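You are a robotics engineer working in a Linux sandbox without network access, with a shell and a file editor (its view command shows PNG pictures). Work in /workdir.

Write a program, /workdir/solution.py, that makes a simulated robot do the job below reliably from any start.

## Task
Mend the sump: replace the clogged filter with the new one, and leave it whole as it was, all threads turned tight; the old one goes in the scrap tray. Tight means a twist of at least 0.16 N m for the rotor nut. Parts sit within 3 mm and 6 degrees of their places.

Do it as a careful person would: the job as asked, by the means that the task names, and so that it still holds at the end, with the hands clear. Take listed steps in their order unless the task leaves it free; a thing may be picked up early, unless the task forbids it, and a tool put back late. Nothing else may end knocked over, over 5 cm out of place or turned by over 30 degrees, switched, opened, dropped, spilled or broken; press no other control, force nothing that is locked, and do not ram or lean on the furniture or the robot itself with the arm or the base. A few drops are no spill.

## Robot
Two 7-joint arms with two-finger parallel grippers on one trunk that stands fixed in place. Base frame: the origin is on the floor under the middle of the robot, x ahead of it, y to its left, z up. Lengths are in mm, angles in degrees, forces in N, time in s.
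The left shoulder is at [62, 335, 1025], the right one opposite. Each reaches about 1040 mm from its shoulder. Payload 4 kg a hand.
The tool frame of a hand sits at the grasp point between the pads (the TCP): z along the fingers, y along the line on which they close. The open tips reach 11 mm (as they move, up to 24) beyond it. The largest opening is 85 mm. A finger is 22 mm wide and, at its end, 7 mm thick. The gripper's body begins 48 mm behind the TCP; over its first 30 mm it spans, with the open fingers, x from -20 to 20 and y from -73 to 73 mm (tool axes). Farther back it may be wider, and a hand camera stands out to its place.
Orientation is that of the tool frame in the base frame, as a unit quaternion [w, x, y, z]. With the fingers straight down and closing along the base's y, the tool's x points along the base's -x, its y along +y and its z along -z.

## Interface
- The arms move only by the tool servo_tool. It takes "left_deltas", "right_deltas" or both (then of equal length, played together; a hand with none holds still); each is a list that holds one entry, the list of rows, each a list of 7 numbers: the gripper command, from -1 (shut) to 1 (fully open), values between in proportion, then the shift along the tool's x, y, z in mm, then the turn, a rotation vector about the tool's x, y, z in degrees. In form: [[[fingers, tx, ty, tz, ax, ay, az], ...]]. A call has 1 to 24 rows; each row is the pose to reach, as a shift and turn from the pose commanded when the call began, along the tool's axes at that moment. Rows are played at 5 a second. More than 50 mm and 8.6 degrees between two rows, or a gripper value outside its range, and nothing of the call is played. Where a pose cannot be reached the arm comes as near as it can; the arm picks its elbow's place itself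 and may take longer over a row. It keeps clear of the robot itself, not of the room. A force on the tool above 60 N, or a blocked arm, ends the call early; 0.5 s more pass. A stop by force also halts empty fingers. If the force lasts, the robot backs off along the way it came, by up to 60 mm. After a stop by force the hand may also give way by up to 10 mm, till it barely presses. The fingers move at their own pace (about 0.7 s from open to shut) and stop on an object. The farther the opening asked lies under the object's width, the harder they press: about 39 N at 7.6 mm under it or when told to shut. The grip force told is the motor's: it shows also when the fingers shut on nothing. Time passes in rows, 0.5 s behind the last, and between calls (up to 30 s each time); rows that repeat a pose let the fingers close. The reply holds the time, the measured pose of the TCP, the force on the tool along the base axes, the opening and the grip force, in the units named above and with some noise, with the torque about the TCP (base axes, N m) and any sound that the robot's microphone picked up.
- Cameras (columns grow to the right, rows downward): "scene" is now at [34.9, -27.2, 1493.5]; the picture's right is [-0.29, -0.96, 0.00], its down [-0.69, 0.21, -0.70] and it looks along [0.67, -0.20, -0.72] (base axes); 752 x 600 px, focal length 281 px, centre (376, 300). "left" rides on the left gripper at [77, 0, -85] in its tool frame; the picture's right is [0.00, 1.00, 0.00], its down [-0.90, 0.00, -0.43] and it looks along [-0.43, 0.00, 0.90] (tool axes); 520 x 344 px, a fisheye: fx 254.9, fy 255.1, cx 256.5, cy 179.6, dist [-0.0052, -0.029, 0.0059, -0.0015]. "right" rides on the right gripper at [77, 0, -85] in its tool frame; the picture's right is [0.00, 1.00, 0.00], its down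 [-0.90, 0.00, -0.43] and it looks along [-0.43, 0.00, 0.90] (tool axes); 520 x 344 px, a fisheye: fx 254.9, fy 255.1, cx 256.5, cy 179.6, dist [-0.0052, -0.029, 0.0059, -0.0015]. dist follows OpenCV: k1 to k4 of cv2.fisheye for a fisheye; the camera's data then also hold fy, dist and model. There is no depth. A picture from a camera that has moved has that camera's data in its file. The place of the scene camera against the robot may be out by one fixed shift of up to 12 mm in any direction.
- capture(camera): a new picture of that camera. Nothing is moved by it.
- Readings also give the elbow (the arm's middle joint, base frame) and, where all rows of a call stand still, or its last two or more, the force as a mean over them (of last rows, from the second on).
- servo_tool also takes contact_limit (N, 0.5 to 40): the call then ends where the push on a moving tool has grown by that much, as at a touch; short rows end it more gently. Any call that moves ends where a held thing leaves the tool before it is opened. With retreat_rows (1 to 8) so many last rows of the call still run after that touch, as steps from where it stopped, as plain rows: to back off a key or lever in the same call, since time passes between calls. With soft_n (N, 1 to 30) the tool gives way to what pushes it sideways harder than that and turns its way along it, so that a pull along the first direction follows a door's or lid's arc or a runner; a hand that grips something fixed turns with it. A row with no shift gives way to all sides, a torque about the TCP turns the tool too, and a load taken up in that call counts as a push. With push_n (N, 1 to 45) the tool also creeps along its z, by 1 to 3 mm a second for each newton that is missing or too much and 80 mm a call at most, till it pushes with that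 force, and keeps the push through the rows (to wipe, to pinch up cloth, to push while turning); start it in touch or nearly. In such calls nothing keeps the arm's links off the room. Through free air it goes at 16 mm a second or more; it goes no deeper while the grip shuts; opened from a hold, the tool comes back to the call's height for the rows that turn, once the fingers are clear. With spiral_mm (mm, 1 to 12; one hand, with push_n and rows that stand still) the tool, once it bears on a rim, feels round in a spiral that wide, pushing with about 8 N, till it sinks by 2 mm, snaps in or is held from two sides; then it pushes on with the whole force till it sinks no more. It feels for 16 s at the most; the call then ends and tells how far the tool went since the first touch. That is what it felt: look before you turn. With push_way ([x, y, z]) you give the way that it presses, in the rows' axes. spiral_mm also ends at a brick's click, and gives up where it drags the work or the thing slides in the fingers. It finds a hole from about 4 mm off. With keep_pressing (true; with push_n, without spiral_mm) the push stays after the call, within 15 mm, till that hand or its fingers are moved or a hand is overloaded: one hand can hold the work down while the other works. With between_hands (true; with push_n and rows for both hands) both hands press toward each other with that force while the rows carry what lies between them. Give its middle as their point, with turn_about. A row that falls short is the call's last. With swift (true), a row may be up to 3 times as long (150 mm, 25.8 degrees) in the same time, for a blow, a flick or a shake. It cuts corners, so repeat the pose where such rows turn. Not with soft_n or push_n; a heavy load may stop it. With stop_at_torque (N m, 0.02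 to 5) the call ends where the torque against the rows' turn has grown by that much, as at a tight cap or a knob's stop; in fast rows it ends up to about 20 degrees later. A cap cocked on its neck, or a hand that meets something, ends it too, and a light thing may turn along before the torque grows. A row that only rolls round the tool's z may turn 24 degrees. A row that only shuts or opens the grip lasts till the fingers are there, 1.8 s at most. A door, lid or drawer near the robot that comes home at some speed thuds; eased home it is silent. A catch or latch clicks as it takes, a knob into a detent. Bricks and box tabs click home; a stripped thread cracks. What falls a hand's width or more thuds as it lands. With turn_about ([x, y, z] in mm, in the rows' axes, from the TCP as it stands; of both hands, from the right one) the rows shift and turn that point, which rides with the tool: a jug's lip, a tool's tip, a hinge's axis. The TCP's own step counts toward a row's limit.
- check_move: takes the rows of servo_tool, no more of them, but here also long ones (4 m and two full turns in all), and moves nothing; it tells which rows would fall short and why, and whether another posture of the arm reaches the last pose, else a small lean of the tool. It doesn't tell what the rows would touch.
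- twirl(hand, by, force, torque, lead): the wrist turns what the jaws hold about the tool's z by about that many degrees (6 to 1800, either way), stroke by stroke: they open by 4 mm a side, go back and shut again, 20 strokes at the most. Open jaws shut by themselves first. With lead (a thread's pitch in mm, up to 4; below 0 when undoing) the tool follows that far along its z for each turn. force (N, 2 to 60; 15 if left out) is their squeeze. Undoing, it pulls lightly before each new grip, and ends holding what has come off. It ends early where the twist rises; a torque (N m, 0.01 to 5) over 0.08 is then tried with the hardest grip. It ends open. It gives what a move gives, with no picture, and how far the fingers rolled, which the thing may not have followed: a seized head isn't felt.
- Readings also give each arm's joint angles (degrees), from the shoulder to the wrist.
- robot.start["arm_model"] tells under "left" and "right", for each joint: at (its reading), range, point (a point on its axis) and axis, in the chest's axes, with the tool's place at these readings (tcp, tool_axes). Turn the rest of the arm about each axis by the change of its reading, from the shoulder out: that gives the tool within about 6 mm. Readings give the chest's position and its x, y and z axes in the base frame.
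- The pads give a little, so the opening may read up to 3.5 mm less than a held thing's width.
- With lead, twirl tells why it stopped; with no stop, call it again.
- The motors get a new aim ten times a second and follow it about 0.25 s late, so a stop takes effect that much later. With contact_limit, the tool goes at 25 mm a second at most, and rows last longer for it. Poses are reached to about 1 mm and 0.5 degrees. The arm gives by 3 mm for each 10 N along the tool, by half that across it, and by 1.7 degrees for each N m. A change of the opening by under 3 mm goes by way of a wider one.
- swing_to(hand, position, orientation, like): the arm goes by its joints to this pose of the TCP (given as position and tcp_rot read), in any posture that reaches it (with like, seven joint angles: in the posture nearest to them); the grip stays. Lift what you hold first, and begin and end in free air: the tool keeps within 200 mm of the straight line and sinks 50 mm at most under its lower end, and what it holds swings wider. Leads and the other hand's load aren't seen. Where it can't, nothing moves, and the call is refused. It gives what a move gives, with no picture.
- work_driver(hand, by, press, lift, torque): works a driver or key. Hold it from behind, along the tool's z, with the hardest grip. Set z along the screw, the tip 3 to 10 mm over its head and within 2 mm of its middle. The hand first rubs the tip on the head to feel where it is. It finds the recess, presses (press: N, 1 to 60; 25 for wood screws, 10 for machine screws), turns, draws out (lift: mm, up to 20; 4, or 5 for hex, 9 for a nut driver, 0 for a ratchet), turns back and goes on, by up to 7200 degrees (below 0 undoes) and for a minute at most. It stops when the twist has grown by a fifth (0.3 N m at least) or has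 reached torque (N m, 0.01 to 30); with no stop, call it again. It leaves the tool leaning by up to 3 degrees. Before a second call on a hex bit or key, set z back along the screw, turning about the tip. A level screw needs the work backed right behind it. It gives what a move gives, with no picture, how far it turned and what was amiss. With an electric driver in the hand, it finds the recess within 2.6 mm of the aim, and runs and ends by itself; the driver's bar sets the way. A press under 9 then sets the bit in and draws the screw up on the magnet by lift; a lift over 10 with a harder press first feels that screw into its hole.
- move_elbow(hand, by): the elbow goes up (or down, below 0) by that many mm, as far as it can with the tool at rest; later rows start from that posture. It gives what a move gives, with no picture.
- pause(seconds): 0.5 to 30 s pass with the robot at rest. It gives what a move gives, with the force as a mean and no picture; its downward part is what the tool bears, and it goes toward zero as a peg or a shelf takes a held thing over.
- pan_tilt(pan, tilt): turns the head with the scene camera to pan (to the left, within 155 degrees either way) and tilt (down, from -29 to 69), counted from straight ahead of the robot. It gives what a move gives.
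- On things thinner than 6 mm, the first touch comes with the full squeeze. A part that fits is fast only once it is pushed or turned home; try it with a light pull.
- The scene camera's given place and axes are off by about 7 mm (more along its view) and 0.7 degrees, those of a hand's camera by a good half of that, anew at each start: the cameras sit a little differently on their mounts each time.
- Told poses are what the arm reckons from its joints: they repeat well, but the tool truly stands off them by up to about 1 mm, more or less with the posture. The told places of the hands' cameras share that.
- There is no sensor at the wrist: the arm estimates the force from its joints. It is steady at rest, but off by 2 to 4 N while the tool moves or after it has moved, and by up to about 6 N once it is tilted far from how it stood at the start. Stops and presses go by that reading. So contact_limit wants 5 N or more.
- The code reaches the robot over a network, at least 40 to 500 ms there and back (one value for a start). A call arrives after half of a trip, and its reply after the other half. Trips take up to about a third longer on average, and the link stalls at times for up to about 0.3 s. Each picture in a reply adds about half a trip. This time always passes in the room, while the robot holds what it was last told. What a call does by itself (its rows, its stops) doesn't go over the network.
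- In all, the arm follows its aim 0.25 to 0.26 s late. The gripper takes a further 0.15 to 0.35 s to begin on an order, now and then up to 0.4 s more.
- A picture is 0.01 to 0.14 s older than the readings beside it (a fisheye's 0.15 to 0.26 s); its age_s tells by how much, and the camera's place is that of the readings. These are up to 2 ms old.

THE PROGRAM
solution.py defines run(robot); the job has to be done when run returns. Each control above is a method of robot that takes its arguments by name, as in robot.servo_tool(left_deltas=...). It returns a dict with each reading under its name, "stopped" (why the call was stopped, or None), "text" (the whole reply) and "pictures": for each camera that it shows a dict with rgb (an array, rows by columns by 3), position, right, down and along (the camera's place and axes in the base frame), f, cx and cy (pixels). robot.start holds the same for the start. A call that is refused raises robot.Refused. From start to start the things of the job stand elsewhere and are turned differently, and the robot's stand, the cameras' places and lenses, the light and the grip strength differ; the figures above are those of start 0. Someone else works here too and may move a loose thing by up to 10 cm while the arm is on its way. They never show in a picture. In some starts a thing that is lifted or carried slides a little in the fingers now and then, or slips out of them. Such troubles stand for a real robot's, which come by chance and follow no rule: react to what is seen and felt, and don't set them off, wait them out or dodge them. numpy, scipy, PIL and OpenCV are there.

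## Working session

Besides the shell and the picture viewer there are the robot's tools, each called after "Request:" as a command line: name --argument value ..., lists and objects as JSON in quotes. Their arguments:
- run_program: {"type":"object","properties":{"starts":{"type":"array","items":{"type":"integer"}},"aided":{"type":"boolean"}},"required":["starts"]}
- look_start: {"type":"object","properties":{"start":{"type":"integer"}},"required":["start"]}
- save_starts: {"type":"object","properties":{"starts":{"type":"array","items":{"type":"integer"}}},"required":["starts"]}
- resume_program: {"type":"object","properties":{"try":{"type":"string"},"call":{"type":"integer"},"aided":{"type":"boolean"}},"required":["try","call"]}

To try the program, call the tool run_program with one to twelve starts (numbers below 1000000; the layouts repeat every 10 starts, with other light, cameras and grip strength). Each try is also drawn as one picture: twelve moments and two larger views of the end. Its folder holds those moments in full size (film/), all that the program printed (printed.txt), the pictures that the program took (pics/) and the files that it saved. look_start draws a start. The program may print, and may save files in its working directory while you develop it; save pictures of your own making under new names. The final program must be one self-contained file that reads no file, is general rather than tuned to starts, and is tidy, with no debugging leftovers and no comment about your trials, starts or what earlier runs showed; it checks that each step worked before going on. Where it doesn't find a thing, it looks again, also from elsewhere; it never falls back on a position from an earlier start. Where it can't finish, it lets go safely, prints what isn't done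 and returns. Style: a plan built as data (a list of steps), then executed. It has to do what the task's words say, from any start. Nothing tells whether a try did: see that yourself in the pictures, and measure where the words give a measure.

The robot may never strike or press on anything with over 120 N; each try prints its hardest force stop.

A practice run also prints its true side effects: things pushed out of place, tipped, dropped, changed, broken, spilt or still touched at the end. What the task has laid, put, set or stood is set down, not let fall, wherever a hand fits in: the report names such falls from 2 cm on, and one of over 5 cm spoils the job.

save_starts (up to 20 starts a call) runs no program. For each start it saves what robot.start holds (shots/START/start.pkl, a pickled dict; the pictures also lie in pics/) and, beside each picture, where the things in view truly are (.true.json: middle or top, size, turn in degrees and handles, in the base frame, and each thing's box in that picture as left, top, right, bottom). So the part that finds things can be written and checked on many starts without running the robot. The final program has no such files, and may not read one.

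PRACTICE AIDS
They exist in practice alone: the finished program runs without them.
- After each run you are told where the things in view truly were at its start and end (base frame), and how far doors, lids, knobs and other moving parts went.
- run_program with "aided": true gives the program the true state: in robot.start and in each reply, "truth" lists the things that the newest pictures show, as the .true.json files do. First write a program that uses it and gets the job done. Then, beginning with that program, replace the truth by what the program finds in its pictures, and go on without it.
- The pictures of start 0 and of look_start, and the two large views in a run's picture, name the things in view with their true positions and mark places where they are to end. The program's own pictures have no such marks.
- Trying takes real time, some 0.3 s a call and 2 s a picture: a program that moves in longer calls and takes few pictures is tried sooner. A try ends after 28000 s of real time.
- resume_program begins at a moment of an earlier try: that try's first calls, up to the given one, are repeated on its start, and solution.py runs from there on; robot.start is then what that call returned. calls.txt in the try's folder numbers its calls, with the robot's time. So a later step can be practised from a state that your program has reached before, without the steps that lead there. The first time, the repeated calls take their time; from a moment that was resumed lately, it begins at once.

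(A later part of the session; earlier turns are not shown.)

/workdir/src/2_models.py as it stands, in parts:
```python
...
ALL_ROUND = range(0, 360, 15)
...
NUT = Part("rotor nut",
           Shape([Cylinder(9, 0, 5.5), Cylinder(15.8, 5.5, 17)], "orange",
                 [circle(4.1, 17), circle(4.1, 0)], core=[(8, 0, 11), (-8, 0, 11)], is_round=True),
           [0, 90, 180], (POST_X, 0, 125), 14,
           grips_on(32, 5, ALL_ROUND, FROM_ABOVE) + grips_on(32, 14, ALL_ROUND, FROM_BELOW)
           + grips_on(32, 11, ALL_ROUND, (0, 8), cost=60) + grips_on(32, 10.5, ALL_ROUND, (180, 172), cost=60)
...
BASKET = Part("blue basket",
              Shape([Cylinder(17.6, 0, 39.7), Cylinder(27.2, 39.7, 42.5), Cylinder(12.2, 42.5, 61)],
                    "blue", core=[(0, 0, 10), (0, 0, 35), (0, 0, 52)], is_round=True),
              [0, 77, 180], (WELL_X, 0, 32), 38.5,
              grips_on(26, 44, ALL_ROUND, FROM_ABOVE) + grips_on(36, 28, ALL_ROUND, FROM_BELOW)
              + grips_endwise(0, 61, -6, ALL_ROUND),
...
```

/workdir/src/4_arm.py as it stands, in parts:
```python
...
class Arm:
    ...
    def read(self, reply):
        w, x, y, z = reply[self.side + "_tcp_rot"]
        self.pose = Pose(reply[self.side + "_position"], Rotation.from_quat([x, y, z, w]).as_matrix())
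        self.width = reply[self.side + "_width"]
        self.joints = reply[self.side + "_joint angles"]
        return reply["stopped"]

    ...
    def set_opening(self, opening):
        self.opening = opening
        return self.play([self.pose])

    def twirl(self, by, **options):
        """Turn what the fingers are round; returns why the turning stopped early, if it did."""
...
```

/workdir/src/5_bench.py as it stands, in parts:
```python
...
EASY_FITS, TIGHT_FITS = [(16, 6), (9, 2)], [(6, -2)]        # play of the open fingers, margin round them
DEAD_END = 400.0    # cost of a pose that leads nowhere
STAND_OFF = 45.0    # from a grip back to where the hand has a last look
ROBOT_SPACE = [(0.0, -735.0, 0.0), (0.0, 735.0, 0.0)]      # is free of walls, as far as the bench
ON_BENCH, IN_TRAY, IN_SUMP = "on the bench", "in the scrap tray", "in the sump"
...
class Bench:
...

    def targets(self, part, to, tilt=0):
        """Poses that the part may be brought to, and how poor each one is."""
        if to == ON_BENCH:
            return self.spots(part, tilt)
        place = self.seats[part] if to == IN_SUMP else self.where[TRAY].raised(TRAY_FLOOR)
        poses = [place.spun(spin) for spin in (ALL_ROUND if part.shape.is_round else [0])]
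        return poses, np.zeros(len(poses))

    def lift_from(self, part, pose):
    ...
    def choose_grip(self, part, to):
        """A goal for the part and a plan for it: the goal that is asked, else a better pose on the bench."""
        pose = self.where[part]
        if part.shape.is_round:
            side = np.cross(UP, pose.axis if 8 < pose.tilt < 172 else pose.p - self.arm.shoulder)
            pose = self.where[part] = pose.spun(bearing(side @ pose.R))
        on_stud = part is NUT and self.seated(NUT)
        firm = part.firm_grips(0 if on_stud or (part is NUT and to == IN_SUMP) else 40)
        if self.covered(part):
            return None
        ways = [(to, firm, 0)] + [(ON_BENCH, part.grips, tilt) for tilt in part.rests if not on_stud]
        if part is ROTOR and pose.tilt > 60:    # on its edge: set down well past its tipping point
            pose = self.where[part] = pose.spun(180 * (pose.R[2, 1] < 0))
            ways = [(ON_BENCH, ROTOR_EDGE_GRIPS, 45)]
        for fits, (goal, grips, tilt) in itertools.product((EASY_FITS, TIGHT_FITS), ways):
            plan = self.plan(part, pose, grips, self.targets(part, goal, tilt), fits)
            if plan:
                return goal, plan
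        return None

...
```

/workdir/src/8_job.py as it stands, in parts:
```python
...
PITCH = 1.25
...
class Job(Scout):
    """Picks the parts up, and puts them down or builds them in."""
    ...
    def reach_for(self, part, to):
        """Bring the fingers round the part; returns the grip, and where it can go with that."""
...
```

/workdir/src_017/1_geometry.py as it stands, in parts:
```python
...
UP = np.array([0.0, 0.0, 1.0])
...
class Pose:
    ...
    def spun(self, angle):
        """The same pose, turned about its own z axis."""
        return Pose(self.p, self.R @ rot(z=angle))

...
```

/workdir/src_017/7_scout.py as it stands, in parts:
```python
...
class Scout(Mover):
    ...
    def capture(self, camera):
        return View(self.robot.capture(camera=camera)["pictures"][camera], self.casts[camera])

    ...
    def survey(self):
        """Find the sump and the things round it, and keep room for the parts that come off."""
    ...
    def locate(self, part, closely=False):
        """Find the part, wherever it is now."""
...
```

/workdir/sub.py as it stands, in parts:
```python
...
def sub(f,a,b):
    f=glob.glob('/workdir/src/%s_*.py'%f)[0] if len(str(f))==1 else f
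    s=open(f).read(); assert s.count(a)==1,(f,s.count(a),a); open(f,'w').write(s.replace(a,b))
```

```bash
cd /workdir && ls runs/022_start41/pics/*right.png | tr '\n' ' '; cat runs/022_start41/calls.txt | cut -c1-120 | sed -n 1,140p
```

```text
runs/022_start41/pics/000_right.png runs/022_start41/pics/008_right.png runs/022_start41/pics/010_right.png runs/022_start41/pics/013_right.png runs/022_start41/pics/015_right.png runs/022_start41/pics/018_right.png runs/022_start41/pics/020_right.png runs/022_start41/pics/023_right.png runs/022_start41/pics/025_right.png runs/022_start41/pics/028_right.png runs/022_start41/pics/030_right.png runs/022_start41/pics/033_right.png runs/022_start41/pics/035_right.png runs/022_start41/pics/054_right.png runs/022_start41/pics/058_right.png runs/022_start41/pics/063_right.png runs/022_start41/pics/067_right.png runs/022_start41/pics/069_right.png runs/022_start41/pics/078_right.png runs/022_start41/pics/083_right.png runs/022_start41/pics/086_right.png runs/022_start41/pics/089_right.png runs/022_start41/pics/098_right.png runs/022_start41/pics/101_right.png runs/022_start41/pics/104_right.png runs/022_start41/pics/106_right.png runs/022_start41/pics/111_right.png runs/022_start41/pics/113_right.png runs/022_start41/pics/115_right.png runs/022_start41/pics/125_right.png runs/022_start41/pics/130_right.png runs/022_start41/pics/134_right.png runs/022_start41/pics/136_right.png runs/022_start41/pics/150_right.png runs/022_start41/pics/156_right.png runs/022_start41/pics/158_right.png runs/022_start41/pics/160_right.png runs/022_start41/pics/169_right.png runs/022_start41/pics/176_right.png runs/022_start41/pics/178_right.png runs/022_start41/pics/181_right.png runs/022_start41/pics/190_right.png runs/022_start41/pics/198_right.png runs/022_start41/pics/202_right.png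 runs/022_start41/pics/204_right.png runs/022_start41/pics/214_right.png runs/022_start41/pics/217_right.png runs/022_start41/pics/222_right.png runs/022_start41/pics/228_right.png runs/022_start41/pics/231_right.png runs/022_start41/pics/234_right.png runs/022_start41/pics/243_right.png runs/022_start41/pics/250_right.png runs/022_start41/pics/253_right.png runs/022_start41/pics/255_right.png runs/022_start41/pics/258_right.png runs/022_start41/pics/267_right.png runs/022_start41/pics/270_right.png runs/022_start41/pics/273_right.png runs/022_start41/pics/281_right.png runs/022_start41/pics/283_right.png runs/022_start41/pics/296_right.png runs/022_start41/pics/298_right.png runs/022_start41/pics/300_right.png 1 7.9 s swing_to
2 13.5 s servo_tool
3 16.0 s servo_tool
4 16.1 s capture
5 16.4 s capture
6 20.3 s servo_tool
7 20.4 s capture
8 24.2 s servo_tool
9 24.3 s capture
10 26.4 s servo_tool
11 26.6 s capture
12 30.1 s servo_tool
13 30.3 s capture
14 33.9 s servo_tool
15 34.0 s capture
16 36.0 s servo_tool
17 36.2 s capture
18 39.8 s servo_tool
19 40.0 s capture
20 59.3 s servo_tool
21 59.5 s capture
22 63.9 s servo_tool
23 64.1 s capture
24 69.9 s servo_tool
25 70.0 s capture
26 72.1 s servo_tool
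27 72.3 s capture
28 73.8 s servo_tool
29 74.8 s servo_tool
30 77.3 s servo_tool
31 78.4 s servo_tool
32 79.9 s servo_tool
33 141.4 s twirl
34 213.5 s twirl
35 285.8 s twirl
36 305.2 s twirl
37 306.4 s servo_tool
38 307.9 s servo_tool
39 313.4 s servo_tool
40 316.3 s servo_tool
41 316.4 s capture
42 322.7 s servo_tool
43 327.1 s servo_tool
44 327.3 s capture
45 330.1 s servo_tool
46 331.6 s servo_tool
47 332.8 s servo_tool
48 334.9 s servo_tool
49 335.0 s capture
50 337.1 s servo_tool
51 340.8 s servo_tool
52 340.9 s capture
53 346.0 s servo_tool
54 346.1 s capture
55 347.7 s servo_tool
56 350.2 s servo_tool
57 352.1 s servo_tool
58 354.8 s servo_tool
59 356.3 s servo_tool
60 361.9 s servo_tool
61 363.6 s servo_tool
62 363.7 s capture
63 367.3 s servo_tool
64 368.8 s servo_tool
65 370.5 s servo_tool
66 372.6 s servo_tool
67 372.7 s capture
68 375.0 s servo_tool
69 378.9 s servo_tool
70 379.0 s capture
71 381.6 s servo_tool
72 381.8 s capture
73 383.3 s servo_tool
74 385.8 s servo_tool
75 387.3 s servo_tool
76 390.1 s servo_tool
77 392.0 s servo_tool
78 397.6 s servo_tool
79 402.8 s servo_tool
80 403.0 s capture
81 409.4 s servo_tool
82 411.3 s servo_tool
83 411.4 s capture
84 417.6 s servo_tool
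85 419.5 s servo_tool
86 419.7 s capture
87 422.7 s servo_tool
88 422.9 s capture
89 425.8 s servo_tool
90 427.5 s servo_tool
91 429.6 s servo_tool
92 429.8 s capture
93 435.4 s servo_tool
94 435.6 s capture
95 440.1 s servo_tool
96 440.3 s capture
97 441.8 s servo_tool
98 442.8 s servo_tool
99 445.3 s servo_tool
100 447.3 s servo_tool
101 451.3 s servo_tool
102 452.9 s servo_tool
103 458.5 s servo_tool
104 461.8 s servo_tool
105 461.9 s capture
106 465.3 s servo_tool
107 467.0 s servo_tool
108 468.3 s servo_tool
109 470.3 s servo_tool
110 470.5 s capture
111 472.6 s servo_tool
112 475.5 s servo_tool
113 475.6 s capture
114 478.2 s servo_tool
115 478.4 s capture
116 479.8 s servo_tool
117 480.9 s servo_tool
118 481.9 s servo_tool
119 484.4 s servo_tool
120 485.5 s servo_tool
121 486.6 s servo_tool
122 488.5 s servo_tool
123 491.6 s servo_tool
124 493.5 s servo_tool
125 499.0 s servo_tool
126 504.4 s servo_tool
127 506.1 s servo_tool
128 506.3 s capture
129 507.8 s servo_tool
130 510.2 s servo_tool
131 511.6 s servo_tool
132 512.9 s servo_tool
133 514.9 s servo_tool
134 515.1 s capture
135 519.7 s servo_tool
136 519.9 s capture
137 521.7 s servo_tool
138 521.9 s capture
139 523.4 s servo_tool
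140 524.4 s servo_tool
```

```bash
cd /workdir && python - <<'E'
from PIL import Image, ImageDraw
import glob
fs=[f for f in sorted(glob.glob('runs/022_start41/pics/*_right.png'))]
pick=['098','101','104','106','111','113','115','202','204','214','217','222']
ims=[Image.open(f'runs/022_start41/pics/{p}_right.png').convert('RGB') for p in pick]
W,H=ims[0].size
sheet=Image.new('RGB',(W*3,H*4))
for i,(im,p) in enumerate(zip(ims,pick)):
    ImageDraw.Draw(im).text((5,5),p,fill=(255,255,0))
    sheet.paste(im,((i%3)*W,(i//3)*H))
sheet.save('/tmp/basket_sheet.png')
E
```

```text
(no output)
```

View /tmp/basket_sheet.png

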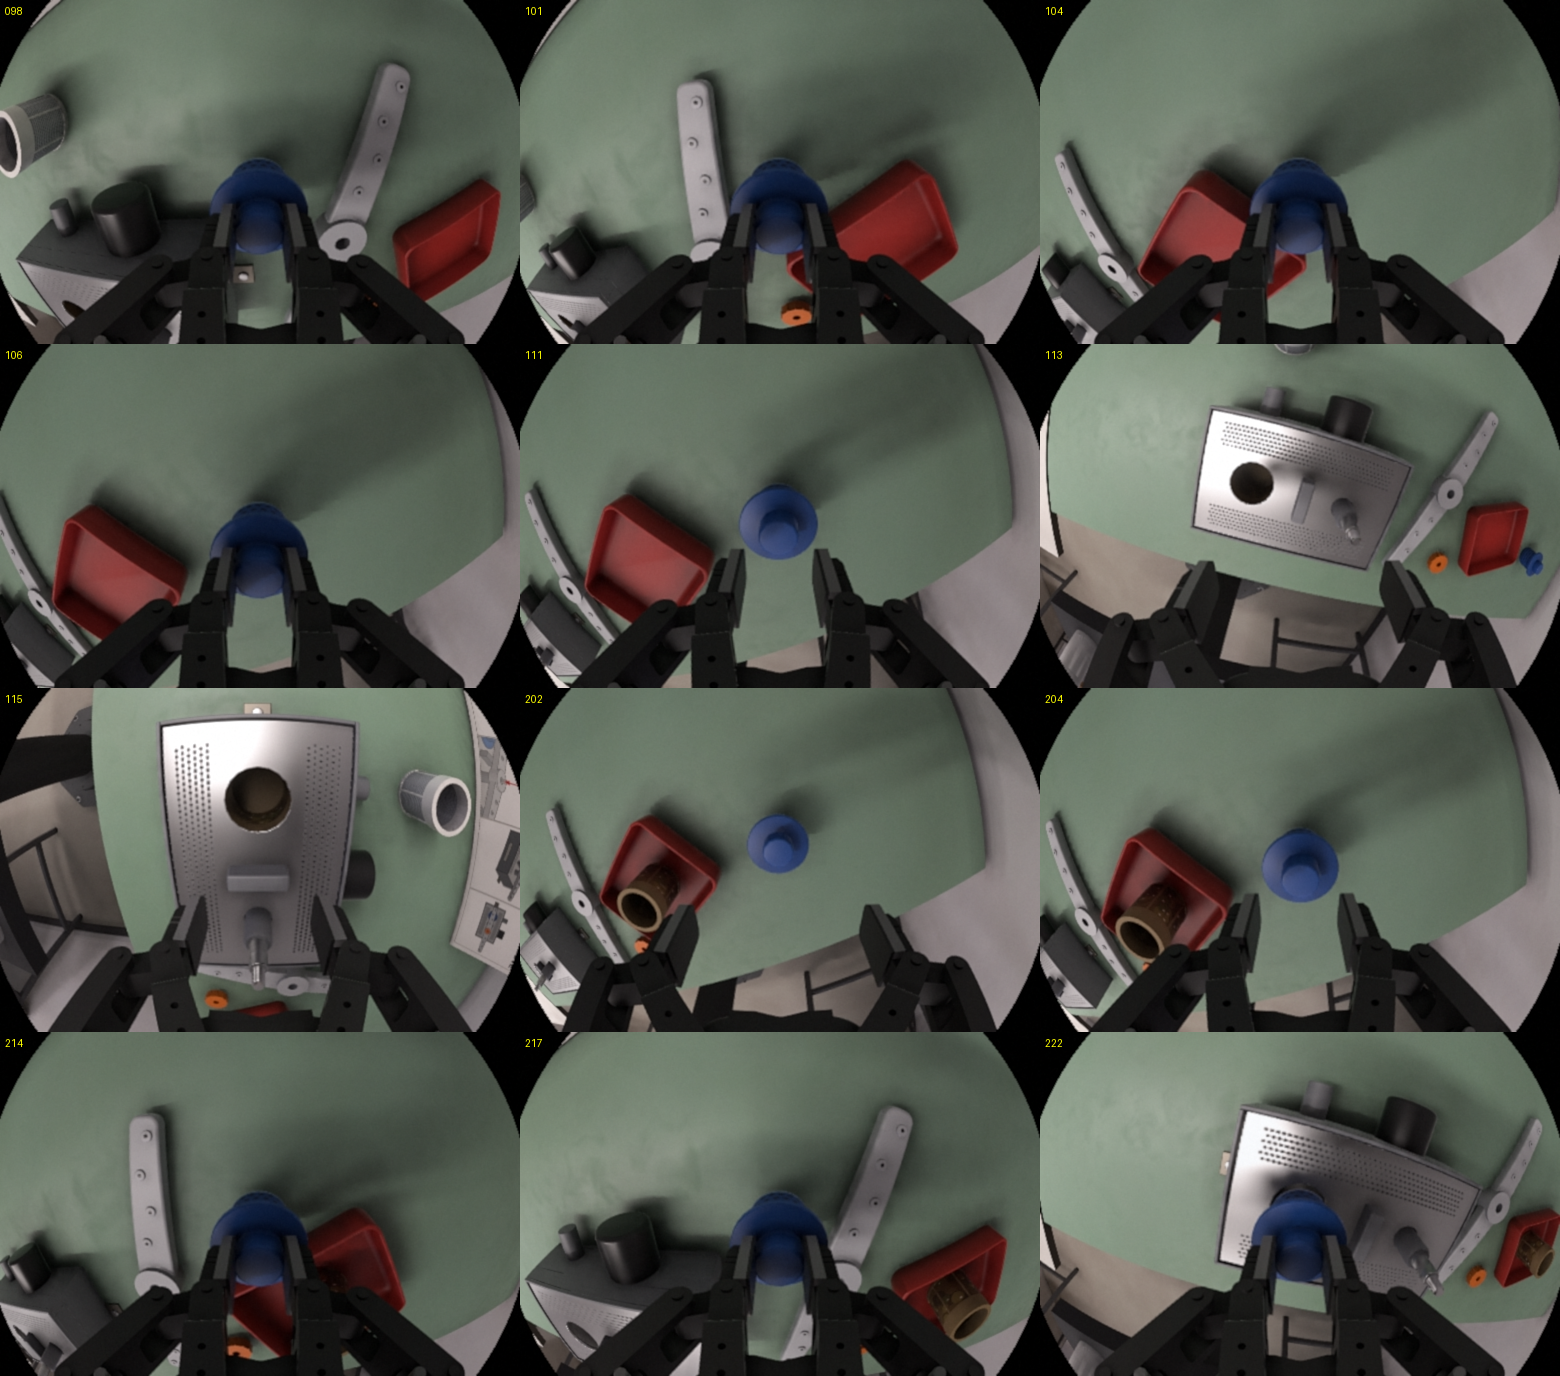

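```bash
cd /workdir && cp solution.py solution_022.py && cp -r src src_022 && cat > solution.py <<'E'
import numpy as np
def run(robot):
    def row(turn, fingers=-1):
        r = robot.servo_tool(right_deltas=[[[fingers, 0, 0, 0, 0, 0, turn], [fingers, 0, 0, 0, 0, 0, turn], [fingers, 0, 0, 0, 0, 0, turn]]])
        return r
    def nut():
        r = robot.capture(camera="right")
        return [(t.get("name"), t.get("turn")) for t in r.get("truth", []) if "nut" in str(t.get("name"))] or r.get("truth")
    print("start torque", robot.start["right_wrist_torque"], robot.start["right_width"], nut())
    r = row(0); r = row(0)
    print("gripped", r["right_wrist_torque"], r["right_width"], r["right_joint angles"][6])
    total = 0
    for i in range(30):
        r = row(-1.0 if i < 12 else -4.0); total += -1 if i < 12 else -4
        print(total, r["right_wrist_torque"], r["right_joint angles"][6], r["stopped"], nut() if i % 6 == 5 else "")
E
```

```text
(no output)
```

Request:
resume_program --try "022_start41" --call 261 --aided true

```text
start 41: the program ran to its end; ended at 806 s after 38 calls; force stops 0; side effects: none; picture: runs/023_start41/film.png
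truly, at the start (base frame, mm): filter middle [833.0, -105.0, 771.0], turned 54.0 degrees; flat strainer middle [668.0, -155.0, 819.0], turned -90.0 degrees; blue basket middle [668.0, -110.0, 802.0], turned -90.0 degrees; spray rotor middle [668.0, -200.0, 853.0], turned -90.0 degrees; rotor nut middle [668.0, -200.0, 874.0], turned -90.0 degrees; scrap tray top [681.0, -485.0, 744.0], turned -67.0 degrees
truly, at the end (base frame, mm): filter middle [689.0, -125.0, 821.0], turned 83.0 degrees; flat strainer middle [633.0, 55.0, 750.0], turned -179.0 degrees; blue basket middle [686.0, -635.0, 770.0], turned -140.0 degrees; spray rotor middle [720.0, -348.0, 751.0], turned 165.0 degrees; rotor nut middle [615.0, -397.0, 748.0], turned -96.0 degrees; clogged filter middle [691.0, -485.0, 775.0], turned -164.0 degrees; scrap tray top [683.0, -486.0, 744.0], turned -67.0 degrees; scrap tray middle [683.0, -486.0, 757.0], turned -67.0 degrees; leaflet middle [1031.0, -99.0, 873.0], turned -79.0 degrees
start torque [-0.17, 0.23, -0.06] 0.0 [('rotor nut', None)]
gripped [-0.27, 0.18, -0.09] 0.0 16.6
-1 [-0.46, 0.18, -0.01] 17.5 None 
-2 [-0.42, 0.14, -0.01] 18.4 None 
-3 [-0.24, 0.21, -0.01] 19.3 None 
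-4 [-0.13, 0.19, -0.03] 20.2 None 
-5 [-0.27, 0.18, 0.0] 21.1 None 
-6 [-0.36, 0.09, -0.06] 22.0 None [('rotor nut', None)]
-7 [-0.23, -0.08, -0.08] 22.9 None 
-8 [-0.29, 0.11, -0.12] 23.8 None 
-9 [-0.37, 0.07, -0.09] 24.7 None 
-10 [-0.38, 0.16, -0.06] 25.7 None 
-11 [-0.31, 0.21, -0.03] 26.5 None 
-12 [-0.15, 0.11, -0.1] 27.5 None [('rotor nut', None)]
-16 [0.0, 0.15, -0.14] 31.1 None 
-20 [-0.01, 0.16, -0.1] 34.6 None 
-24 [0.01, 0.01, -0.12] 38.3 None 
-28 [-0.09, 0.11, -0.11] 41.8 None 
-32 [-0.12, -0.05, -0.03] 45.5 None 
-36 [-0.02, 0.2, -0.03] 49.1 None [('rotor nut', None)]
-40 [0.05, 0.25, -0.02] 52.7 None 
-44 [-0.16, 0.05, -0.1] 56.3 None 
-48 [-0.15, 0.07, -0.24] 59.5 None 
-52 [-0.16, 0.05, -0.18] 63.1 None 
-56 [-0.23, 0.1, -0.22] 67.3 None 
-60 [-0.18, 0.13, -0.21] 71.0 None [('rotor nut', None)]
-64 [-0.09, -0.06, -0.22] 74.4 None 
-68 [-0.06, 0.33, -0.14] 78.1 None 
-72 [0.01, 0.12, -0.02] 81.5 None 
-76 [0.06, 0.11, -0.02] 85.1 None 
-80 [-0.03, 0.11, -0.07] 88.8 None 
-84 [-0.08, 0.08, -0.06] 92.5 None [('rotor nut', None)]
```

```bash
cd /workdir && cat mk.sh; cat shots/0/pics/000_right.true.json 2>/dev/null | head -40; ls; sed -n 1,80p devtail.py
```

```text
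#!/bin/sh
cd /workdir; cat src/[1-9]_*.py > solution.py; [ "$1" = final ] || cat devtail.py "$@" >> solution.py; python3 -m py_compile solution.py && rm -rf __pycache__; wc -l solution.py
{"time_s": 0.0, "things": [{"name": "filter", "centre": [727.0, -19.0, 771.0], "size": [52.0, 52.0, 62.0], "yaw": 126.0, "tilt": 0, "foot_top_z": [740.0, 802.0], "box": [403, 213, 432, 246]}, {"name": "flat strainer", "centre": [668.0, -205.0, 819.0], "size": [192.0, 120.0, 21.0], "yaw": -90.0, "tilt": 0, "foot_top_z": [809.0, 830.0], "box": [321, 197, 411, 247]}, {"name": "blue basket", "centre": [668.0, -160.0, 802.0], "size": [54.0, 54.0, 61.0], "yaw": -90.0, "tilt": 0, "foot_top_z": [772.0, 833.0], "box": [375, 211, 397, 227]}, {"name": "spray rotor", "centre": [668.0, -250.0, 853.0], "size": [280.0, 42.0, 22.0], "yaw": -90.0, "tilt": 0, "foot_top_z": [842.0, 864.0], "box": [284, 222, 413, 247]}, {"name": "rotor nut", "centre": [668.0, -250.0, 874.0], "size": [32.0, 32.0, 17.0], "yaw": -90.0, "tilt": 0, "foot_top_z": [865.0, 882.0]}, {"name": "scrap tray", "top": [709.0, -558.0, 744.0], "size": [120.0, 100.0], "yaw": -113.0}]}cal0.npy
dev.py
devtail.py
drop.py
dump.py
e1.py
e2.py
e3.py
e4.py
e5.py
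e6.py
e7.py
e8.py
geo.py
hl
lib0.py
m1.py
m2.py
meas.py
mk.sh
mont.py
moves.py
o1.txt
o2.txt
pics
res_cfg.py
res_tpl.py
runs
seestat.py
shots
solution.py
solution_022.py
src
src_013
src_015
src_016
src_017
src_022
start0
sub.py
t1.py
t10.py
t11.py
t12.py
t13.py
t14.py
t15.py
t16.py
t17.py
t18.py
t19.py
t2.py
t20.py
t21.py
t22.py
t23.py
t24.py
t25.py
t26.py
t27.py
t28.py
t29.py
t3.py
t30.py
t31.py
t4.py
t4b.py
t5.py
t6.py
t6b.py
t7.py
t8.py
t9.py
tune.py
v


# ======== development logging
import pickle as _pk, time as _tm, traceback as _tb
_LOG=open('log.txt','w'); _VIEWS=[]; _ST={'t':0,'n':0,'truth':None,'pic':0}
def _log(*a):
    print('%3d %6.1f'%(_ST['n'],_ST['t']),*a,file=_LOG,flush=True)
def _ps(p): return 'None' if p is None else '%s y%.1f t%.1f'%(p.p.round(1),p.yaw,p.tilt)
def _tr(part):
    n={'new filter':'filter'}.get(part.name,part.name)
    for t in _ST['truth'] or []:
        if t['name']==n and 'centre' in t: return 'TRUE %s y%s t%s z%s'%(t['centre'],t['yaw'],t['tilt'],t['foot_top_z'][0])
    return ''
class _Robot:
    def __init__(s,r): s.r=r; s.start=r.start; s.Refused=r.Refused
    def __getattr__(s,k):
        f=getattr(s.r,k)
        def g(**a):
            try: r=f(**a)
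            except s.Refused as e: _log('REFUSED',k,e); raise
            _ST['n']+=1; _ST['t']=r.get('time_s',_ST['t'])
            if k=='capture': _ST['truth']=r.get('truth'); _ST['pic']=r['pictures'][a['camera']]; _ST['cam']=a['camera']
            else:
                o={x:(y if not isinstance(y,list) else '') for x,y in a.items() if not x.endswith('deltas')}
                rows=a.get('right_deltas') or a.get('left_deltas')
                extra=[l for l in r['text'].split('\n') if l.split(':')[0] not in r and l.strip()]
                snd={x:r[x] for x in r if 'sound' in x or 'heard' in x}
                _log('   .',k,len(rows[0]) if rows else '',o or '',r['right_position'],'F',r['right_force'],'w',r['right_width'],'q',[round(q) for q in r['right_joint angles']],*(['STOP:',r['stopped']] if r['stopped'] else []),snd or '',' | '.join(extra)[:300])
                new={x:r[x] for x in r if x != 'truth' and x not in s.start and x not in snd and 'allow a turn' not in x and 'mean force' not in x and 'stopped in' not in x}
                if new: _log('     +',new)
            return r
        return g
def _wrap(cls,name,after):
    f=getattr(cls,name)
    def g(self,*a,**k):
        t=_tm.process_time(); r=f(self,*a,**k); after(self,a,r,_tm.process_time()-t); return r
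    setattr(cls,name,g)
def _snap(j,a,v,dt):
    b=j.bench; T=lambda p:(p.p,p.R)
    pic=dict(_ST['pic']); pic['rgb']=cv2.imencode('.png',np.asarray(pic['rgb']))[1]
    _pk.dump(dict(pic=pic,cast=j.casts[_ST['cam']],hand=T(v.hand),camera=T(v.camera),w=(a[0] if a else j.arm).width,held=j.held and j.held.name,
        grip=j.held and T(j.grip.pose),where=b and {p.name:T(q) for p,q in b.where.items()},sump=b and T(b.sump),truth=_ST['truth']),open('v%03d.pkl'%_ST['n'],'wb'))
_wrap(Scout,'snap',_snap)
_wrap(Scout,'measure_sump',lambda j,a,r,dt:_log('SUMP',_ps(r[0]),j.correction.p.round(1),_tr(STRAINER)))
_wrap(Scout,'recognise',lambda j,a,r,dt:_log('SEE',a[0].name,'%.2f'%r[0],_ps(r[1]),_tr(a[0]),'%.1fs'%dt))
_wrap(Bench,'choose_grip',lambda j,a,r,dt:_log('PLAN',a[0].name,'NONE') if not r else _log('PLAN',a[0].name,r[0],'lean',r[1][0].lean,'cost',r[1][0].cost,'w %.0f'%r[1][0].width,'open',r[1][1],'wind %.0f'%j.arm.wind(j.where[a[0]]@r[1][0].pose),'->',_ps(r[1][2]),'wind %.0f'%j.arm.wind(r[1][2]@r[1][0].pose),'%.1fs'%dt))
_fih=find_in_hand
def find_in_hand(part,expected,pads,view):
    p=_fih(part,expected,pads,view); H=view.hand.R
    _log('INHAND',part.name,'%.2f'%merit(part.shape,p,[view]),'d',((p.p-expected.p)@H).round(1),'rot',(rotvec(p.R@expected.R.T)@H).round(1),_ps(p),_tr(part)); return p
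_wrap(Job,'put',lambda j,a,r,dt:_log('PUT',a[0],r))
_ins=Job.insert
def _insert(j,target):
    _log('INSERT',j.held.name,_ps(target),'hand',(target@j.grip.pose).p.round(1)); _ins(j,target)
Job.insert=_insert
_ti=Trouble.__init__
def _tinit(s,*a): _log('TROUBLE',*a); _ti(s,*a)
Trouble.__init__=_tinit
_run=run
def run(robot):
    try: _run(_Robot(robot))
    except Exception: _log(_tb.format_exc()); raise
    _log('END')
_nc=nozzle_contrast
def nozzle_contrast(p,v):
    r=_nc(p,v); _log('NOZZLES %.3f'%r,_tr(ROTOR)); return r
_wrap(Bench,'blocker',lambda j,a,r,dt:_log('BLOCKER',a[0].name,r and r.name))
def _traced(f):
    def g(*a):
        try: return f(*a)
        except (Trouble,Failure): raise
        except Exception: _log(_tb.format_exc()); raise
    return g
PLAN[:]=[(a,_traced(b),c) for a,b,c in PLAN]
```

```bash
cd /workdir && cat > exp_nut.py <<'E'

def run(robot):
    job = Job(robot)
    job.survey()
    job.locate(NUT)
    arm = job.arm
    grip, _, _ = job.reach_for(NUT, IN_SUMP)
    def nut():
        for t in robot.capture(camera=arm.side)["truth"]:
            if t["name"] == "rotor nut":
                return t
    def tw(by, **o):
        r = robot.twirl(hand=arm.side, by=by, force=30, **o); arm.read(r)
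        t = nut()
        print("twirl", by, o, "rolled", r.get("fingers rolled"), "stop", r["stopped"], "yaw", t and t["yaw"], "tq", r[arm.side + "_wrist_torque"], [(k, r[k]) for k in r if "sound" in k or "heard" in k], flush=True)
    print(nut())
    for T in (0.12, 0.2, 0.35):
        tw(60, lead=PITCH, torque=T)
    for T in (0.16, 0.25, 0.35, 0.35):
        tw(-120, lead=-PITCH)
        tw(300, lead=PITCH, torque=T)
        tw(60, lead=PITCH, torque=T)
    # slow undoing, with the mean of several readings
    arm.set_opening(0)
    def tq():
        return np.mean([robot.pause(seconds=0.7)[arm.side + "_wrist_torque"][2] for _ in range(6)]).round(3)
    print("gripped", tq(), nut()["yaw"])
    for i in range(14):
        r = robot.servo_tool(**{arm.side + "_deltas": [[[-1, 0, 0, 0, 0, 0, -0.7 if i < 8 else -4]] * 2]})
        print(i, "joint", r[arm.side + "_joint angles"][6], "torque", tq(), "yaw", nut()["yaw"])
E
./mk.sh final && cat exp_nut.py >> solution.py
```

```text
1981 solution.py
```

Request:
run_program --starts '[1,9]' --aided true

```text
start 1: the program ran to its end; ended at 472 s after 182 calls; force stops 0; side effects: sump nut is still touched; picture: runs/024_start1/film.png
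truly, at the start (base frame, mm): filter middle [833.0, -106.0, 771.0], turned 54.0 degrees; flat strainer middle [668.0, -155.0, 819.0], turned -90.0 degrees; blue basket middle [668.0, -110.0, 802.0], turned -90.0 degrees; spray rotor middle [668.0, -200.0, 853.0], turned -90.0 degrees; rotor nut middle [668.0, -200.0, 874.0], turned -90.0 degrees; scrap tray top [681.0, -486.0, 744.0], turned -67.0 degrees; scrap tray middle [681.0, -486.0, 757.0], turned -67.0 degrees
truly, at the end (base frame, mm): filter middle [833.0, -106.0, 771.0], turned 54.0 degrees; flat strainer middle [668.0, -155.0, 819.0], turned -90.0 degrees; blue basket middle [668.0, -110.0, 802.0], turned -90.0 degrees; spray rotor middle [668.0, -200.0, 853.0], turned -90.0 degrees; rotor nut middle [668.0, -200.0, 874.0], turned -62.0 degrees; scrap tray top [681.0, -486.0, 744.0], turned -67.0 degrees; scrap tray middle [681.0, -486.0, 757.0], turned -67.0 degrees; leaflet middle [1031.0, -99.0, 873.0], turned -79.0 degrees
0, 'foot_top_z': [865.0, 882.0]}
twirl 60 {'lead': 1.25, 'torque': 0.12} rolled 1.0 stop the twist at the wrist rose to the torque asked for yaw -90.0 tq [0.1, 0.16, -0.1] []
twirl 60 {'lead': 1.25, 'torque': 0.2} rolled 0.0 stop the twist at the wrist rose to the torque asked for yaw -90.0 tq [-0.06, 0.15, 0.03] []
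twirl 60 {'lead': 1.25, 'torque': 0.35} rolled 1.0 stop the twist at the wrist rose to the torque asked for yaw -89.0 tq [0.11, 0.19, 0.11] []
twirl -120 {'lead': -1.25} rolled -120.0 stop None yaw 31.0 tq [0.08, 0.07, 0.02] []
twirl 300 {'lead': 1.25, 'torque': 0.16} rolled 97.0 stop the twist at the wrist rose to the torque asked for yaw -82.0 tq [0.17, 0.13, 0.06] []
twirl 60 {'lead': 1.25, 'torque': 0.16} rolled 0.0 stop the twist at the wrist rose to the torque asked for yaw -84.0 tq [0.08, -0.02, -0.02] []
twirl -120 {'lead': -1.25} rolled -120.0 stop None yaw 37.0 tq [-0.01, 0.13, -0.04] []
twirl 300 {'lead': 1.25, 'torque': 0.25} rolled 130.0 stop the twist at the wrist rose to the torque asked for yaw -85.0 tq [0.2, 0.2, -0.13] []
twirl 60 {'lead': 1.25, 'torque': 0.25} rolled 1.0 stop the twist at the wrist rose to the torque asked for yaw -89.0 tq [0.09, 0.14, -0.08] []
twirl -120 {'lead': -1.25} rolled -120.0 stop None yaw 32.0 tq [0.27, -0.04, 0.0] []
twirl 300 {'lead': 1.25, 'torque': 0.35} rolled 119.0 stop the twist at the wrist rose to the torque asked for yaw -90.0 tq [0.17, 0.02, 0.02] []
twirl 60 {'lead': 1.25, 'torque': 0.35} rolled 0.0 stop the twist at the wrist rose to the torque asked for yaw -90.0 tq [0.16, 0.13, 0.1] []
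twirl -120 {'lead': -1.25} rolled -120.0 stop None yaw 21.0 tq [-0.1, 0.3, 0.1] []
twirl 300 {'lead': 1.25, 'torque': 0.35} rolled 95.0 stop the twist at the wrist rose to the torque asked for yaw -89.0 tq [0.0, 0.09, -0.02] []
twirl 60 {'lead': 1.25, 'torque': 0.35} rolled 1.0 stop the twist at the wrist rose to the torque asked for yaw -90.0 tq [-0.05, 0.22, 0.09] []
gripped 0.092 -90.0
0 joint 87.5 torque -0.002 yaw -90.0
1 joint 88.2 torque -0.103 yaw -90.0
2 joint 88.7 torque -0.168 yaw -89.0
3 joint 89.3 torque -0.182 yaw -89.0
4 joint 89.8 torque -0.16 yaw -88.0
5 joint 90.3 torque -0.127 yaw -88.0
6 joint 91.1 torque -0.172 yaw -87.0
7 joint 91.6 torque -0.28 yaw -86.0
8 joint 95.4 torque -0.177 yaw -82.0
9 joint 99.4 torque -0.035 yaw -78.0
10 joint 102.9 torque -0.172 yaw -74.0
11 joint 106.8 torque -0.112 yaw -70.0
12 joint 110.3 torque -0.077 yaw -66.0
13 joint 114.2 torque 0.083 yaw -62.0

start 9: the program ran to its end; ended at 481 s after 183 calls; force stops 0; side effects: sump nut is still touched; picture: runs/024_start9/film.png
truly, at the start (base frame, mm): filter middle [606.0, -31.0, 771.0], turned 163.0 degrees; flat strainer middle [668.0, -205.0, 819.0], turned -90.0 degrees; blue basket middle [668.0, -160.0, 802.0], turned -90.0 degrees; spray rotor middle [668.0, -250.0, 853.0], turned -90.0 degrees; rotor nut middle [668.0, -250.0, 874.0], turned -90.0 degrees; scrap tray top [729.0, -598.0, 744.0], turned -76.0 degrees
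truly, at the end (base frame, mm): filter middle [606.0, -31.0, 771.0], turned 163.0 degrees; flat strainer middle [668.0, -205.0, 819.0], turned -90.0 degrees; blue basket middle [668.0, -160.0, 802.0], turned -90.0 degrees; spray rotor middle [668.0, -250.0, 853.0], turned -90.0 degrees; rotor nut middle [668.0, -250.0, 874.0], turned -70.0 degrees; scrap tray top [729.0, -598.0, 744.0], turned -76.0 degrees; leaflet middle [951.0, -245.0, 873.0], turned -106.0 degrees; scrap tray middle [729.0, -598.0, 757.0], turned -76.0 degrees
': 0, 'foot_top_z': [865.0, 882.0]}
twirl 60 {'lead': 1.25, 'torque': 0.12} rolled 0.0 stop the twist at the wrist rose to the torque asked for yaw -90.0 tq [0.12, 0.16, 0.01] []
twirl 60 {'lead': 1.25, 'torque': 0.2} rolled 0.0 stop the twist at the wrist rose to the torque asked for yaw -90.0 tq [0.22, 0.26, -0.2] []
twirl 60 {'lead': 1.25, 'torque': 0.35} rolled 0.0 stop the twist at the wrist rose to the torque asked for yaw -89.0 tq [0.13, 0.12, -0.06] []
twirl -120 {'lead': -1.25} rolled -120.0 stop None yaw 31.0 tq [0.24, 0.4, -0.06] []
twirl 300 {'lead': 1.25, 'torque': 0.16} rolled 99.0 stop the twist at the wrist rose to the torque asked for yaw -83.0 tq [0.07, 0.34, 0.05] []
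twirl 60 {'lead': 1.25, 'torque': 0.16} rolled 1.0 stop the twist at the wrist rose to the torque asked for yaw -89.0 tq [0.1, -0.23, -0.03] []
twirl -120 {'lead': -1.25} rolled -120.0 stop None yaw 30.0 tq [0.12, 0.01, -0.22] []
twirl 300 {'lead': 1.25, 'torque': 0.25} rolled 107.0 stop the twist at the wrist rose to the torque asked for yaw -85.0 tq [0.13, 0.13, -0.01] []
twirl 60 {'lead': 1.25, 'torque': 0.25} rolled 2.0 stop the twist at the wrist rose to the torque asked for yaw -88.0 tq [0.05, 0.02, -0.1] []
twirl -120 {'lead': -1.25} rolled -120.0 stop None yaw 32.0 tq [0.13, 0.08, -0.24] []
twirl 300 {'lead': 1.25, 'torque': 0.35} rolled 119.0 stop the twist at the wrist rose to the torque asked for yaw -90.0 tq [0.36, 0.09, -0.19] []
twirl 60 {'lead': 1.25, 'torque': 0.35} rolled 1.0 stop the twist at the wrist rose to the torque asked for yaw -90.0 tq [0.18, 0.29, 0.03] []
twirl -120 {'lead': -1.25} rolled -120.0 stop None yaw 23.0 tq [0.3, -0.07, -0.09] []
twirl 300 {'lead': 1.25, 'torque': 0.35} rolled 96.0 stop the twist at the wrist rose to the torque asked for yaw -90.0 tq [0.19, 0.13, -0.11] []
twirl 60 {'lead': 1.25, 'torque': 0.35} rolled 1.0 stop the twist at the wrist rose to the torque asked for yaw -90.0 tq [0.23, 0.16, -0.02] []
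gripped -0.008 -90.0
0 joint 84.1 torque 0.007 yaw -90.0
1 joint 84.8 torque 0.157 yaw -90.0
2 joint 85.4 torque 0.05 yaw -90.0
3 joint 86.3 torque 0.168 yaw -90.0
4 joint 87.0 torque 0.23 yaw -90.0
5 joint 87.4 torque 0.278 yaw -90.0
6 joint 88.5 torque 0.212 yaw -90.0
7 joint 89.1 torque 0.3 yaw -90.0
8 joint 91.8 torque -0.13 yaw -90.0
9 joint 95.5 torque -0.282 yaw -86.0
10 joint 98.8 torque -0.365 yaw -83.0
11 joint 102.6 torque -0.315 yaw -78.0
12 joint 106.3 torque -0.115 yaw -74.0
13 joint 110.0 torque -0.192 yaw -70.0
```

```bash
cd /workdir && cat sub.py && grep -n "def targets" src/*.py && python - <<'E'
from sub import sub
import glob
n=[f for f in glob.glob('src/[1-9]_*.py') if 'def targets' in open(f).read()][0]
print(n)
k=int(n.split('/')[1][0])
sub(k,'''        poses = [place.spun(spin) for spin in (ALL_ROUND if part.shape.is_round else [0])]
        return poses, np.zeros(len(poses))
''','''        spins = np.array(ALL_ROUND if part.shape.is_round else [0])
        return [place.spun(spin) for spin in spins], TURNED * (spins > 0) * (part is BASKET)
''')
sub(k,'''        if part.shape.is_round:
            side = np.cross(UP, pose.axis if 8 < pose.tilt < 172 else pose.p - self.arm.shoulder)
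''','''        if part.shape.is_round and (part is not BASKET or pose.tilt > 8):
            side = np.cross(UP, pose.axis if 8 < pose.tilt < 172 else pose.p - self.arm.shoulder)
''')
sub(k,'''DEAD_END = 400.0    # cost of a pose that leads nowhere
''','''DEAD_END = 400.0    # cost of a pose that leads nowhere
TURNED = 30.0       # cost of putting the basket back turned otherwise than it was
''')
E
./mk.sh final; cat t9.py | head -70
```

```text
import glob
def sub(f,a,b):
    f=glob.glob('/workdir/src/%s_*.py'%f)[0] if len(str(f))==1 else f
    s=open(f).read(); assert s.count(a)==1,(f,s.count(a),a); open(f,'w').write(s.replace(a,b))
src/5_bench.py:227:    def targets(self, part, to, tilt=0):
src/5_bench.py
1982 solution.py
# kinematic dry run of the whole plan: no pictures, everything is where it is believed to be
from dev import *
import sys
def dry(s,show=True):
    run='013_start%d'%s; J,v=rebuild(run,nums(run)[11]); b=J.bench; arm=J.arm
    b.keep_room([STRAINER,ROTOR,BASKET]); tracks=[]; T=[0,0]
    def play(poses,**o):
        T[0]+=0.2*len(poses)+0.5; T[1]+=1
        prev=arm.pose
        for p in poses:
            d,a=prev.apart(p); assert d<=50 and a<=8.6,(d,a); prev=p
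            if J.held:
                hp=J.held_pose(p); tracks.append((J.held,hp.p,b.height(J.held.shape,hp)))
        arm.pose=poses[-1]; arm.joints=[0]*6+[arm.wind(arm.pose)]
        if arm.opening==0: arm.width=G[0].width-1
        elif arm.opening: arm.width=arm.opening
        return None
    G=[None]; arm.play=play; arm.joints=[0]*6+[arm.wind(arm.pose)]
    rf=J.reach_for
    def reach(p,to):
        r=rf(p,to); G[0]=r[0]; return r
    J.reach_for=reach
    def feel(goal,step):
        arm.move(goal if not J.held else goal.raised(4.5),step); return 0
    J.feel=feel
    def snap(*a): T[0]+=1; T[1]+=1; return v
    J.snap=snap; J.recognise=lambda p,vs,near:(1.0,near); J.find_seated=lambda p,vs:(1.0,b.seats[p])
    import dev; seq=iter([0,0,0]*(s%2)+[1]*9); dev.nozzle_contrast=lambda p,v:next(seq)
    def swing_(goal): arm.pose=goal; arm.joints=[0]*6+[arm.wind(arm.pose)]; print('   swing',ps(goal),'wind %.0f'%arm.wind(goal),'reach %.0f'%length(arm.to_wrist(goal)))
    arm.swing=swing_; gr=J.grasp
    def grasp(p,g): G[0]=g; return gr(p,g)
    J.grasp=grasp
    J.unscrew=lambda:None; arm.twirl=lambda *a,**k:'torque'
    for name,act,args in PLAN[1:]:
        t=time.process_time(); t0=T[0]; n=len(tracks)
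        try: act(J,*args)
        except (Trouble,Failure) as e: print('   TROUBLE',name,e)
        tr=tracks[n:]
        L=sum(length(a[1][:2]-c[1][:2]) for a,c in zip(tr,tr[1:])); Hs=sum(length(a[1][:2]-c[1][:2]) for a,c in zip(tr,tr[1:]) if a[2]>35)
        if show: print('  %-50s cpu %.1f robot %.0f carry %.0f high %.0f'%(name,time.process_time()-t,T[0]-t0,L,Hs))
    J.withdraw(); print(s,'time',T)
    m=drawmap(b,text=str(s)).resize((1020,600),Image.NEAREST); d=ImageDraw.Draw(m)
    for p,q,h in tracks:
        i,j=(q[:2]-b.origin)/CELL; x,y=(284.5-j)*4,(274.5-i)*4; c={NUT:(255,140,0),ROTOR:(255,255,255),BASKET:(0,200,255),STRAINER:(255,255,0),OLD_FILTER:(0,0,0),NEW_FILTER:(255,0,255)}[p]
        r=1+h/30; d.ellipse([x-r,y-r,x+r,y+r],outline=c)
    return m.crop((0,170,1020,600))
tile([dry(int(s),len(sys.argv)<4) for s in sys.argv[1:]],'v/a.png',2)
```

```bash
cd /workdir && cat t31.py | head -80; sed -e "s|J.withdraw(); print(s,'time',T)|J.withdraw(); print(s,'time',T,'basket turn %.1f'%wrap(b.where[BASKET].yaw-b.sump.yaw))|" t9.py > t9b.py && nproc && (for a in "10 11 12 13" "14 15 16 17" "18 19 10 11"; do ls -d runs/013_start* >/dev/null; done; ls -d runs/013_start*)
```

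```text
# kinematic dry run on random layouts
from dev import *
import sys,dev,io,contextlib
cache={}
def dry(seed):
    rng=np.random.default_rng(seed); s=int(rng.integers(10))
    run='017_start%d'%(20+s); J,v=rebuild(run,nums(run)[11]); b=J.bench; arm=J.arm
    sx,sy=rng.choice([618,668,668,718,718,768]),rng.choice([-55,-105,-155,-205,-255,-305])
    d=np.r_[b.sump.p[:2]-[sx,sy],0]; arm.shoulder=arm.shoulder+d; dev.ROBOT_SPACE=[d+(0,-735,0),d+(0,735,0)]
    top=b.top()
    while True:
        f=Pose(b.sump.p+[rng.uniform(-100,170),rng.uniform(50,310),0]); t=Pose(b.sump.p+[rng.uniform(-45,190),rng.uniform(-510,-320),0],rot(z=rng.uniform(-130,-60)))
        if all(gap_between(p.shape,q,*fx)>25 for p,q in ((NEW_FILTER,f),(TRAY,t)) for fx in b.fixtures()) and max(length((q.p-arm.shoulder)[:2]) for q in (f,t))<850: break
    b.where[NEW_FILTER],b.where[TRAY]=f,t
    b.bare=top.copy()
    for sh,p in b.things(): 
        if b.height(sh,p)<10: b.bare[b.footprint(sh,p,8)]=0
    b.walled=depth_within(b.spanned(np.r_[b.cells[top>0],dev.ROBOT_SPACE]))<30
    arm.pose=arm.facing(b.sump((0,0,142)),60)
    b.keep_room([STRAINER,ROTOR,BASKET]); T=[0,0]
    def play(poses,**o):
        T[0]+=0.2*len(poses)+0.5; T[1]+=1
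        prev=arm.pose
        for p in poses:
            d,a=prev.apart(p); assert d<=50 and a<=8.6,(d,a); prev=p
        arm.pose=poses[-1]; arm.joints=[0]*6+[arm.wind(arm.pose)]
        if arm.opening==0: arm.width=G[0].width-1
        elif arm.opening: arm.width=arm.opening
    G=[None]; arm.play=play; arm.joints=[0]*6+[arm.wind(arm.pose)]
    def feel(goal,step):
        arm.move(goal if not J.held else goal.raised(4.5),step); return 0
    J.feel=feel
    def snap(*a): T[0]+=1; T[1]+=1; return v
    J.snap=snap; J.recognise=lambda p,vs,near:(1.0,near); J.find_seated=lambda p,vs:(1.0,b.seats[p]); J.find_tumbled=lambda *a:(0.0,None)
    dev.nozzle_contrast=lambda p,v:1
    gr=J.grasp; leans=[]
    def grasp(p,g): G[0]=g; leans.append(g.lean); return gr(p,g)
    J.grasp=grasp
    J.unscrew=lambda:None; arm.twirl=lambda *a,**k:'torque'
    out=io.StringIO(); res='ok'
    with contextlib.redirect_stdout(out):
        for name,act,args in PLAN[1:]:
            try: act(J,*args)
            except (Trouble,Failure) as e: res='FAIL '+name; break
        try: J.withdraw()
        except Trouble as e: res+=' withdraw '+str(e)
    print(seed,'sump',sx,sy,'filter',(f.p-d)[:2].round(),'tray',(t.p-d)[:2].round(),res,int(T[0]),leans,sorted(set(out.getvalue().split('\n'))-{''}),flush=True)
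    return J
if __name__=='__main__':
    for seed in range(int(sys.argv[1]),int(sys.argv[2])): dry(seed)
2
runs/013_start0
runs/013_start1
runs/013_start2
runs/013_start3
runs/013_start4
runs/013_start5
runs/013_start6
runs/013_start7
runs/013_start8
runs/013_start9
```

```bash
cd /workdir && sed -e "s|res,int(T\[0\]),leans|res,'basket turn %.1f'%wrap(b.where[BASKET].yaw-b.sump.yaw),int(T[0]),leans|" t31.py > t31b.py && (timeout 560 python t9b.py 0 1 2 3 4 5 6 7 8 9 2>&1 | grep -v swing > /tmp/a.txt & timeout 560 python t31b.py 0 16 > /tmp/b.txt 2>&1; wait); cat /tmp/a.txt /tmp/b.txt | cut -c1-250
```

```text
0 time [364.70000000000005, 183] basket turn 0.0
spray rotor: it is upside down
1 time [470.7000000000001, 228] basket turn 0.0
2 time [392.1000000000001, 191] basket turn 0.0
spray rotor: it is upside down
3 time [471.1, 233] basket turn 0.0
4 time [378.1000000000001, 184] basket turn 0.0
spray rotor: it is upside down
5 time [484.8, 233] basket turn 0.0
6 time [389.8, 193] basket turn 0.0
spray rotor: it is upside down
7 time [445.7999999999999, 227] basket turn 0.0
8 time [383.4000000000001, 187] basket turn 0.0
spray rotor: it is upside down
9 time [478.00000000000006, 224] basket turn 0.0
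0 sump 718 -205 filter [799.  13.] tray [ 818. -642.] ok basket turn 0.0 368 [0, 0, 0, 0, 24, 24, 0, 0, 0, 0] []
1 sump 718 -255 filter [657.  42.] tray [ 746. -685.] ok basket turn 0.0 345 [0, 0, 0, 0, 16, 0, 0, 0, 0, 0] []
2 sump 668 -55 filter [685. 169.] tray [ 722. -445.] ok basket turn 0.0 364 [0, 0, 0, 0, 0, 24, 0, 0, 0, 0] []
3 sump 618 -105 filter [734.  96.] tray [ 595. -533.] ok basket turn 0.0 371 [0, 0, 0, 0, 0, 24, 0, 0, 0, 0] []
4 sump 768 -305 filter [715. -28.] tray [ 851. -644.] FAIL unscrew the rotor nut basket turn 0.0 125 [] ['rotor nut: it cannot be gripped where it lies']
5 sump 718 -55 filter [751. 171.] tray [ 687. -459.] FAIL unscrew the rotor nut basket turn 0.0 125 [] ['rotor nut: it cannot be gripped where it lies']
6 sump 718 -205 filter [707.  22.] tray [ 702. -705.] ok basket turn 0.0 376 [0, 0, 0, 0, 8, 8, 0, 0, 0, 0] []
7 sump 718 -255 filter [619.  11.] tray [ 709. -714.] ok basket turn 0.0 365 [0, 0, 0, 0, 16, 0, 0, 0, 0, 0] []
8 sump 668 -105 filter [654. 150.] tray [ 827. -541.] ok basket turn 0.0 409 [0, 0, 0, 0, 16, 16, 0, 0, 0, 0] []
9 sump 768 -305 filter [818. -15.] tray [ 744. -745.] FAIL unscrew the rotor nut basket turn 0.0 125 [] ['rotor nut: it cannot be gripped where it lies']
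10 sump 768 -105 filter [769. 110.] tray [ 750. -571.] FAIL unscrew the rotor nut basket turn 0.0 125 [] ['rotor nut: it cannot be gripped where it lies']
11 sump 618 -255 filter [553.  42.] tray [ 719. -695.] ok basket turn 0.0 353 [0, 0, 0, 0, 8, 0, 0, 0, 0, 0] []
12 sump 668 -305 filter [ 818. -188.] tray [ 667. -688.] ok basket turn 0.0 384 [0, 0, 0, 0, 0, 16, 0, 0, 0, 0] []
13 sump 768 -255 filter [866. -81.] tray [ 752. -650.] FAIL unscrew the rotor nut basket turn 0.0 125 [] ['rotor nut: it cannot be gripped where it lies']
14 sump 718 -205 filter [808.  69.] tray [ 824. -611.] ok basket turn 0.0 371 [0, 0, 0, 0, 24, 24, 0, 0, 0, 0] []
15 sump 718 -255 filter [768.  40.] tray [ 677. -596.] ok basket turn 0.0 367 [0, 0, 0, 0, 0, 24, 0, 0, 0, 0] []
```

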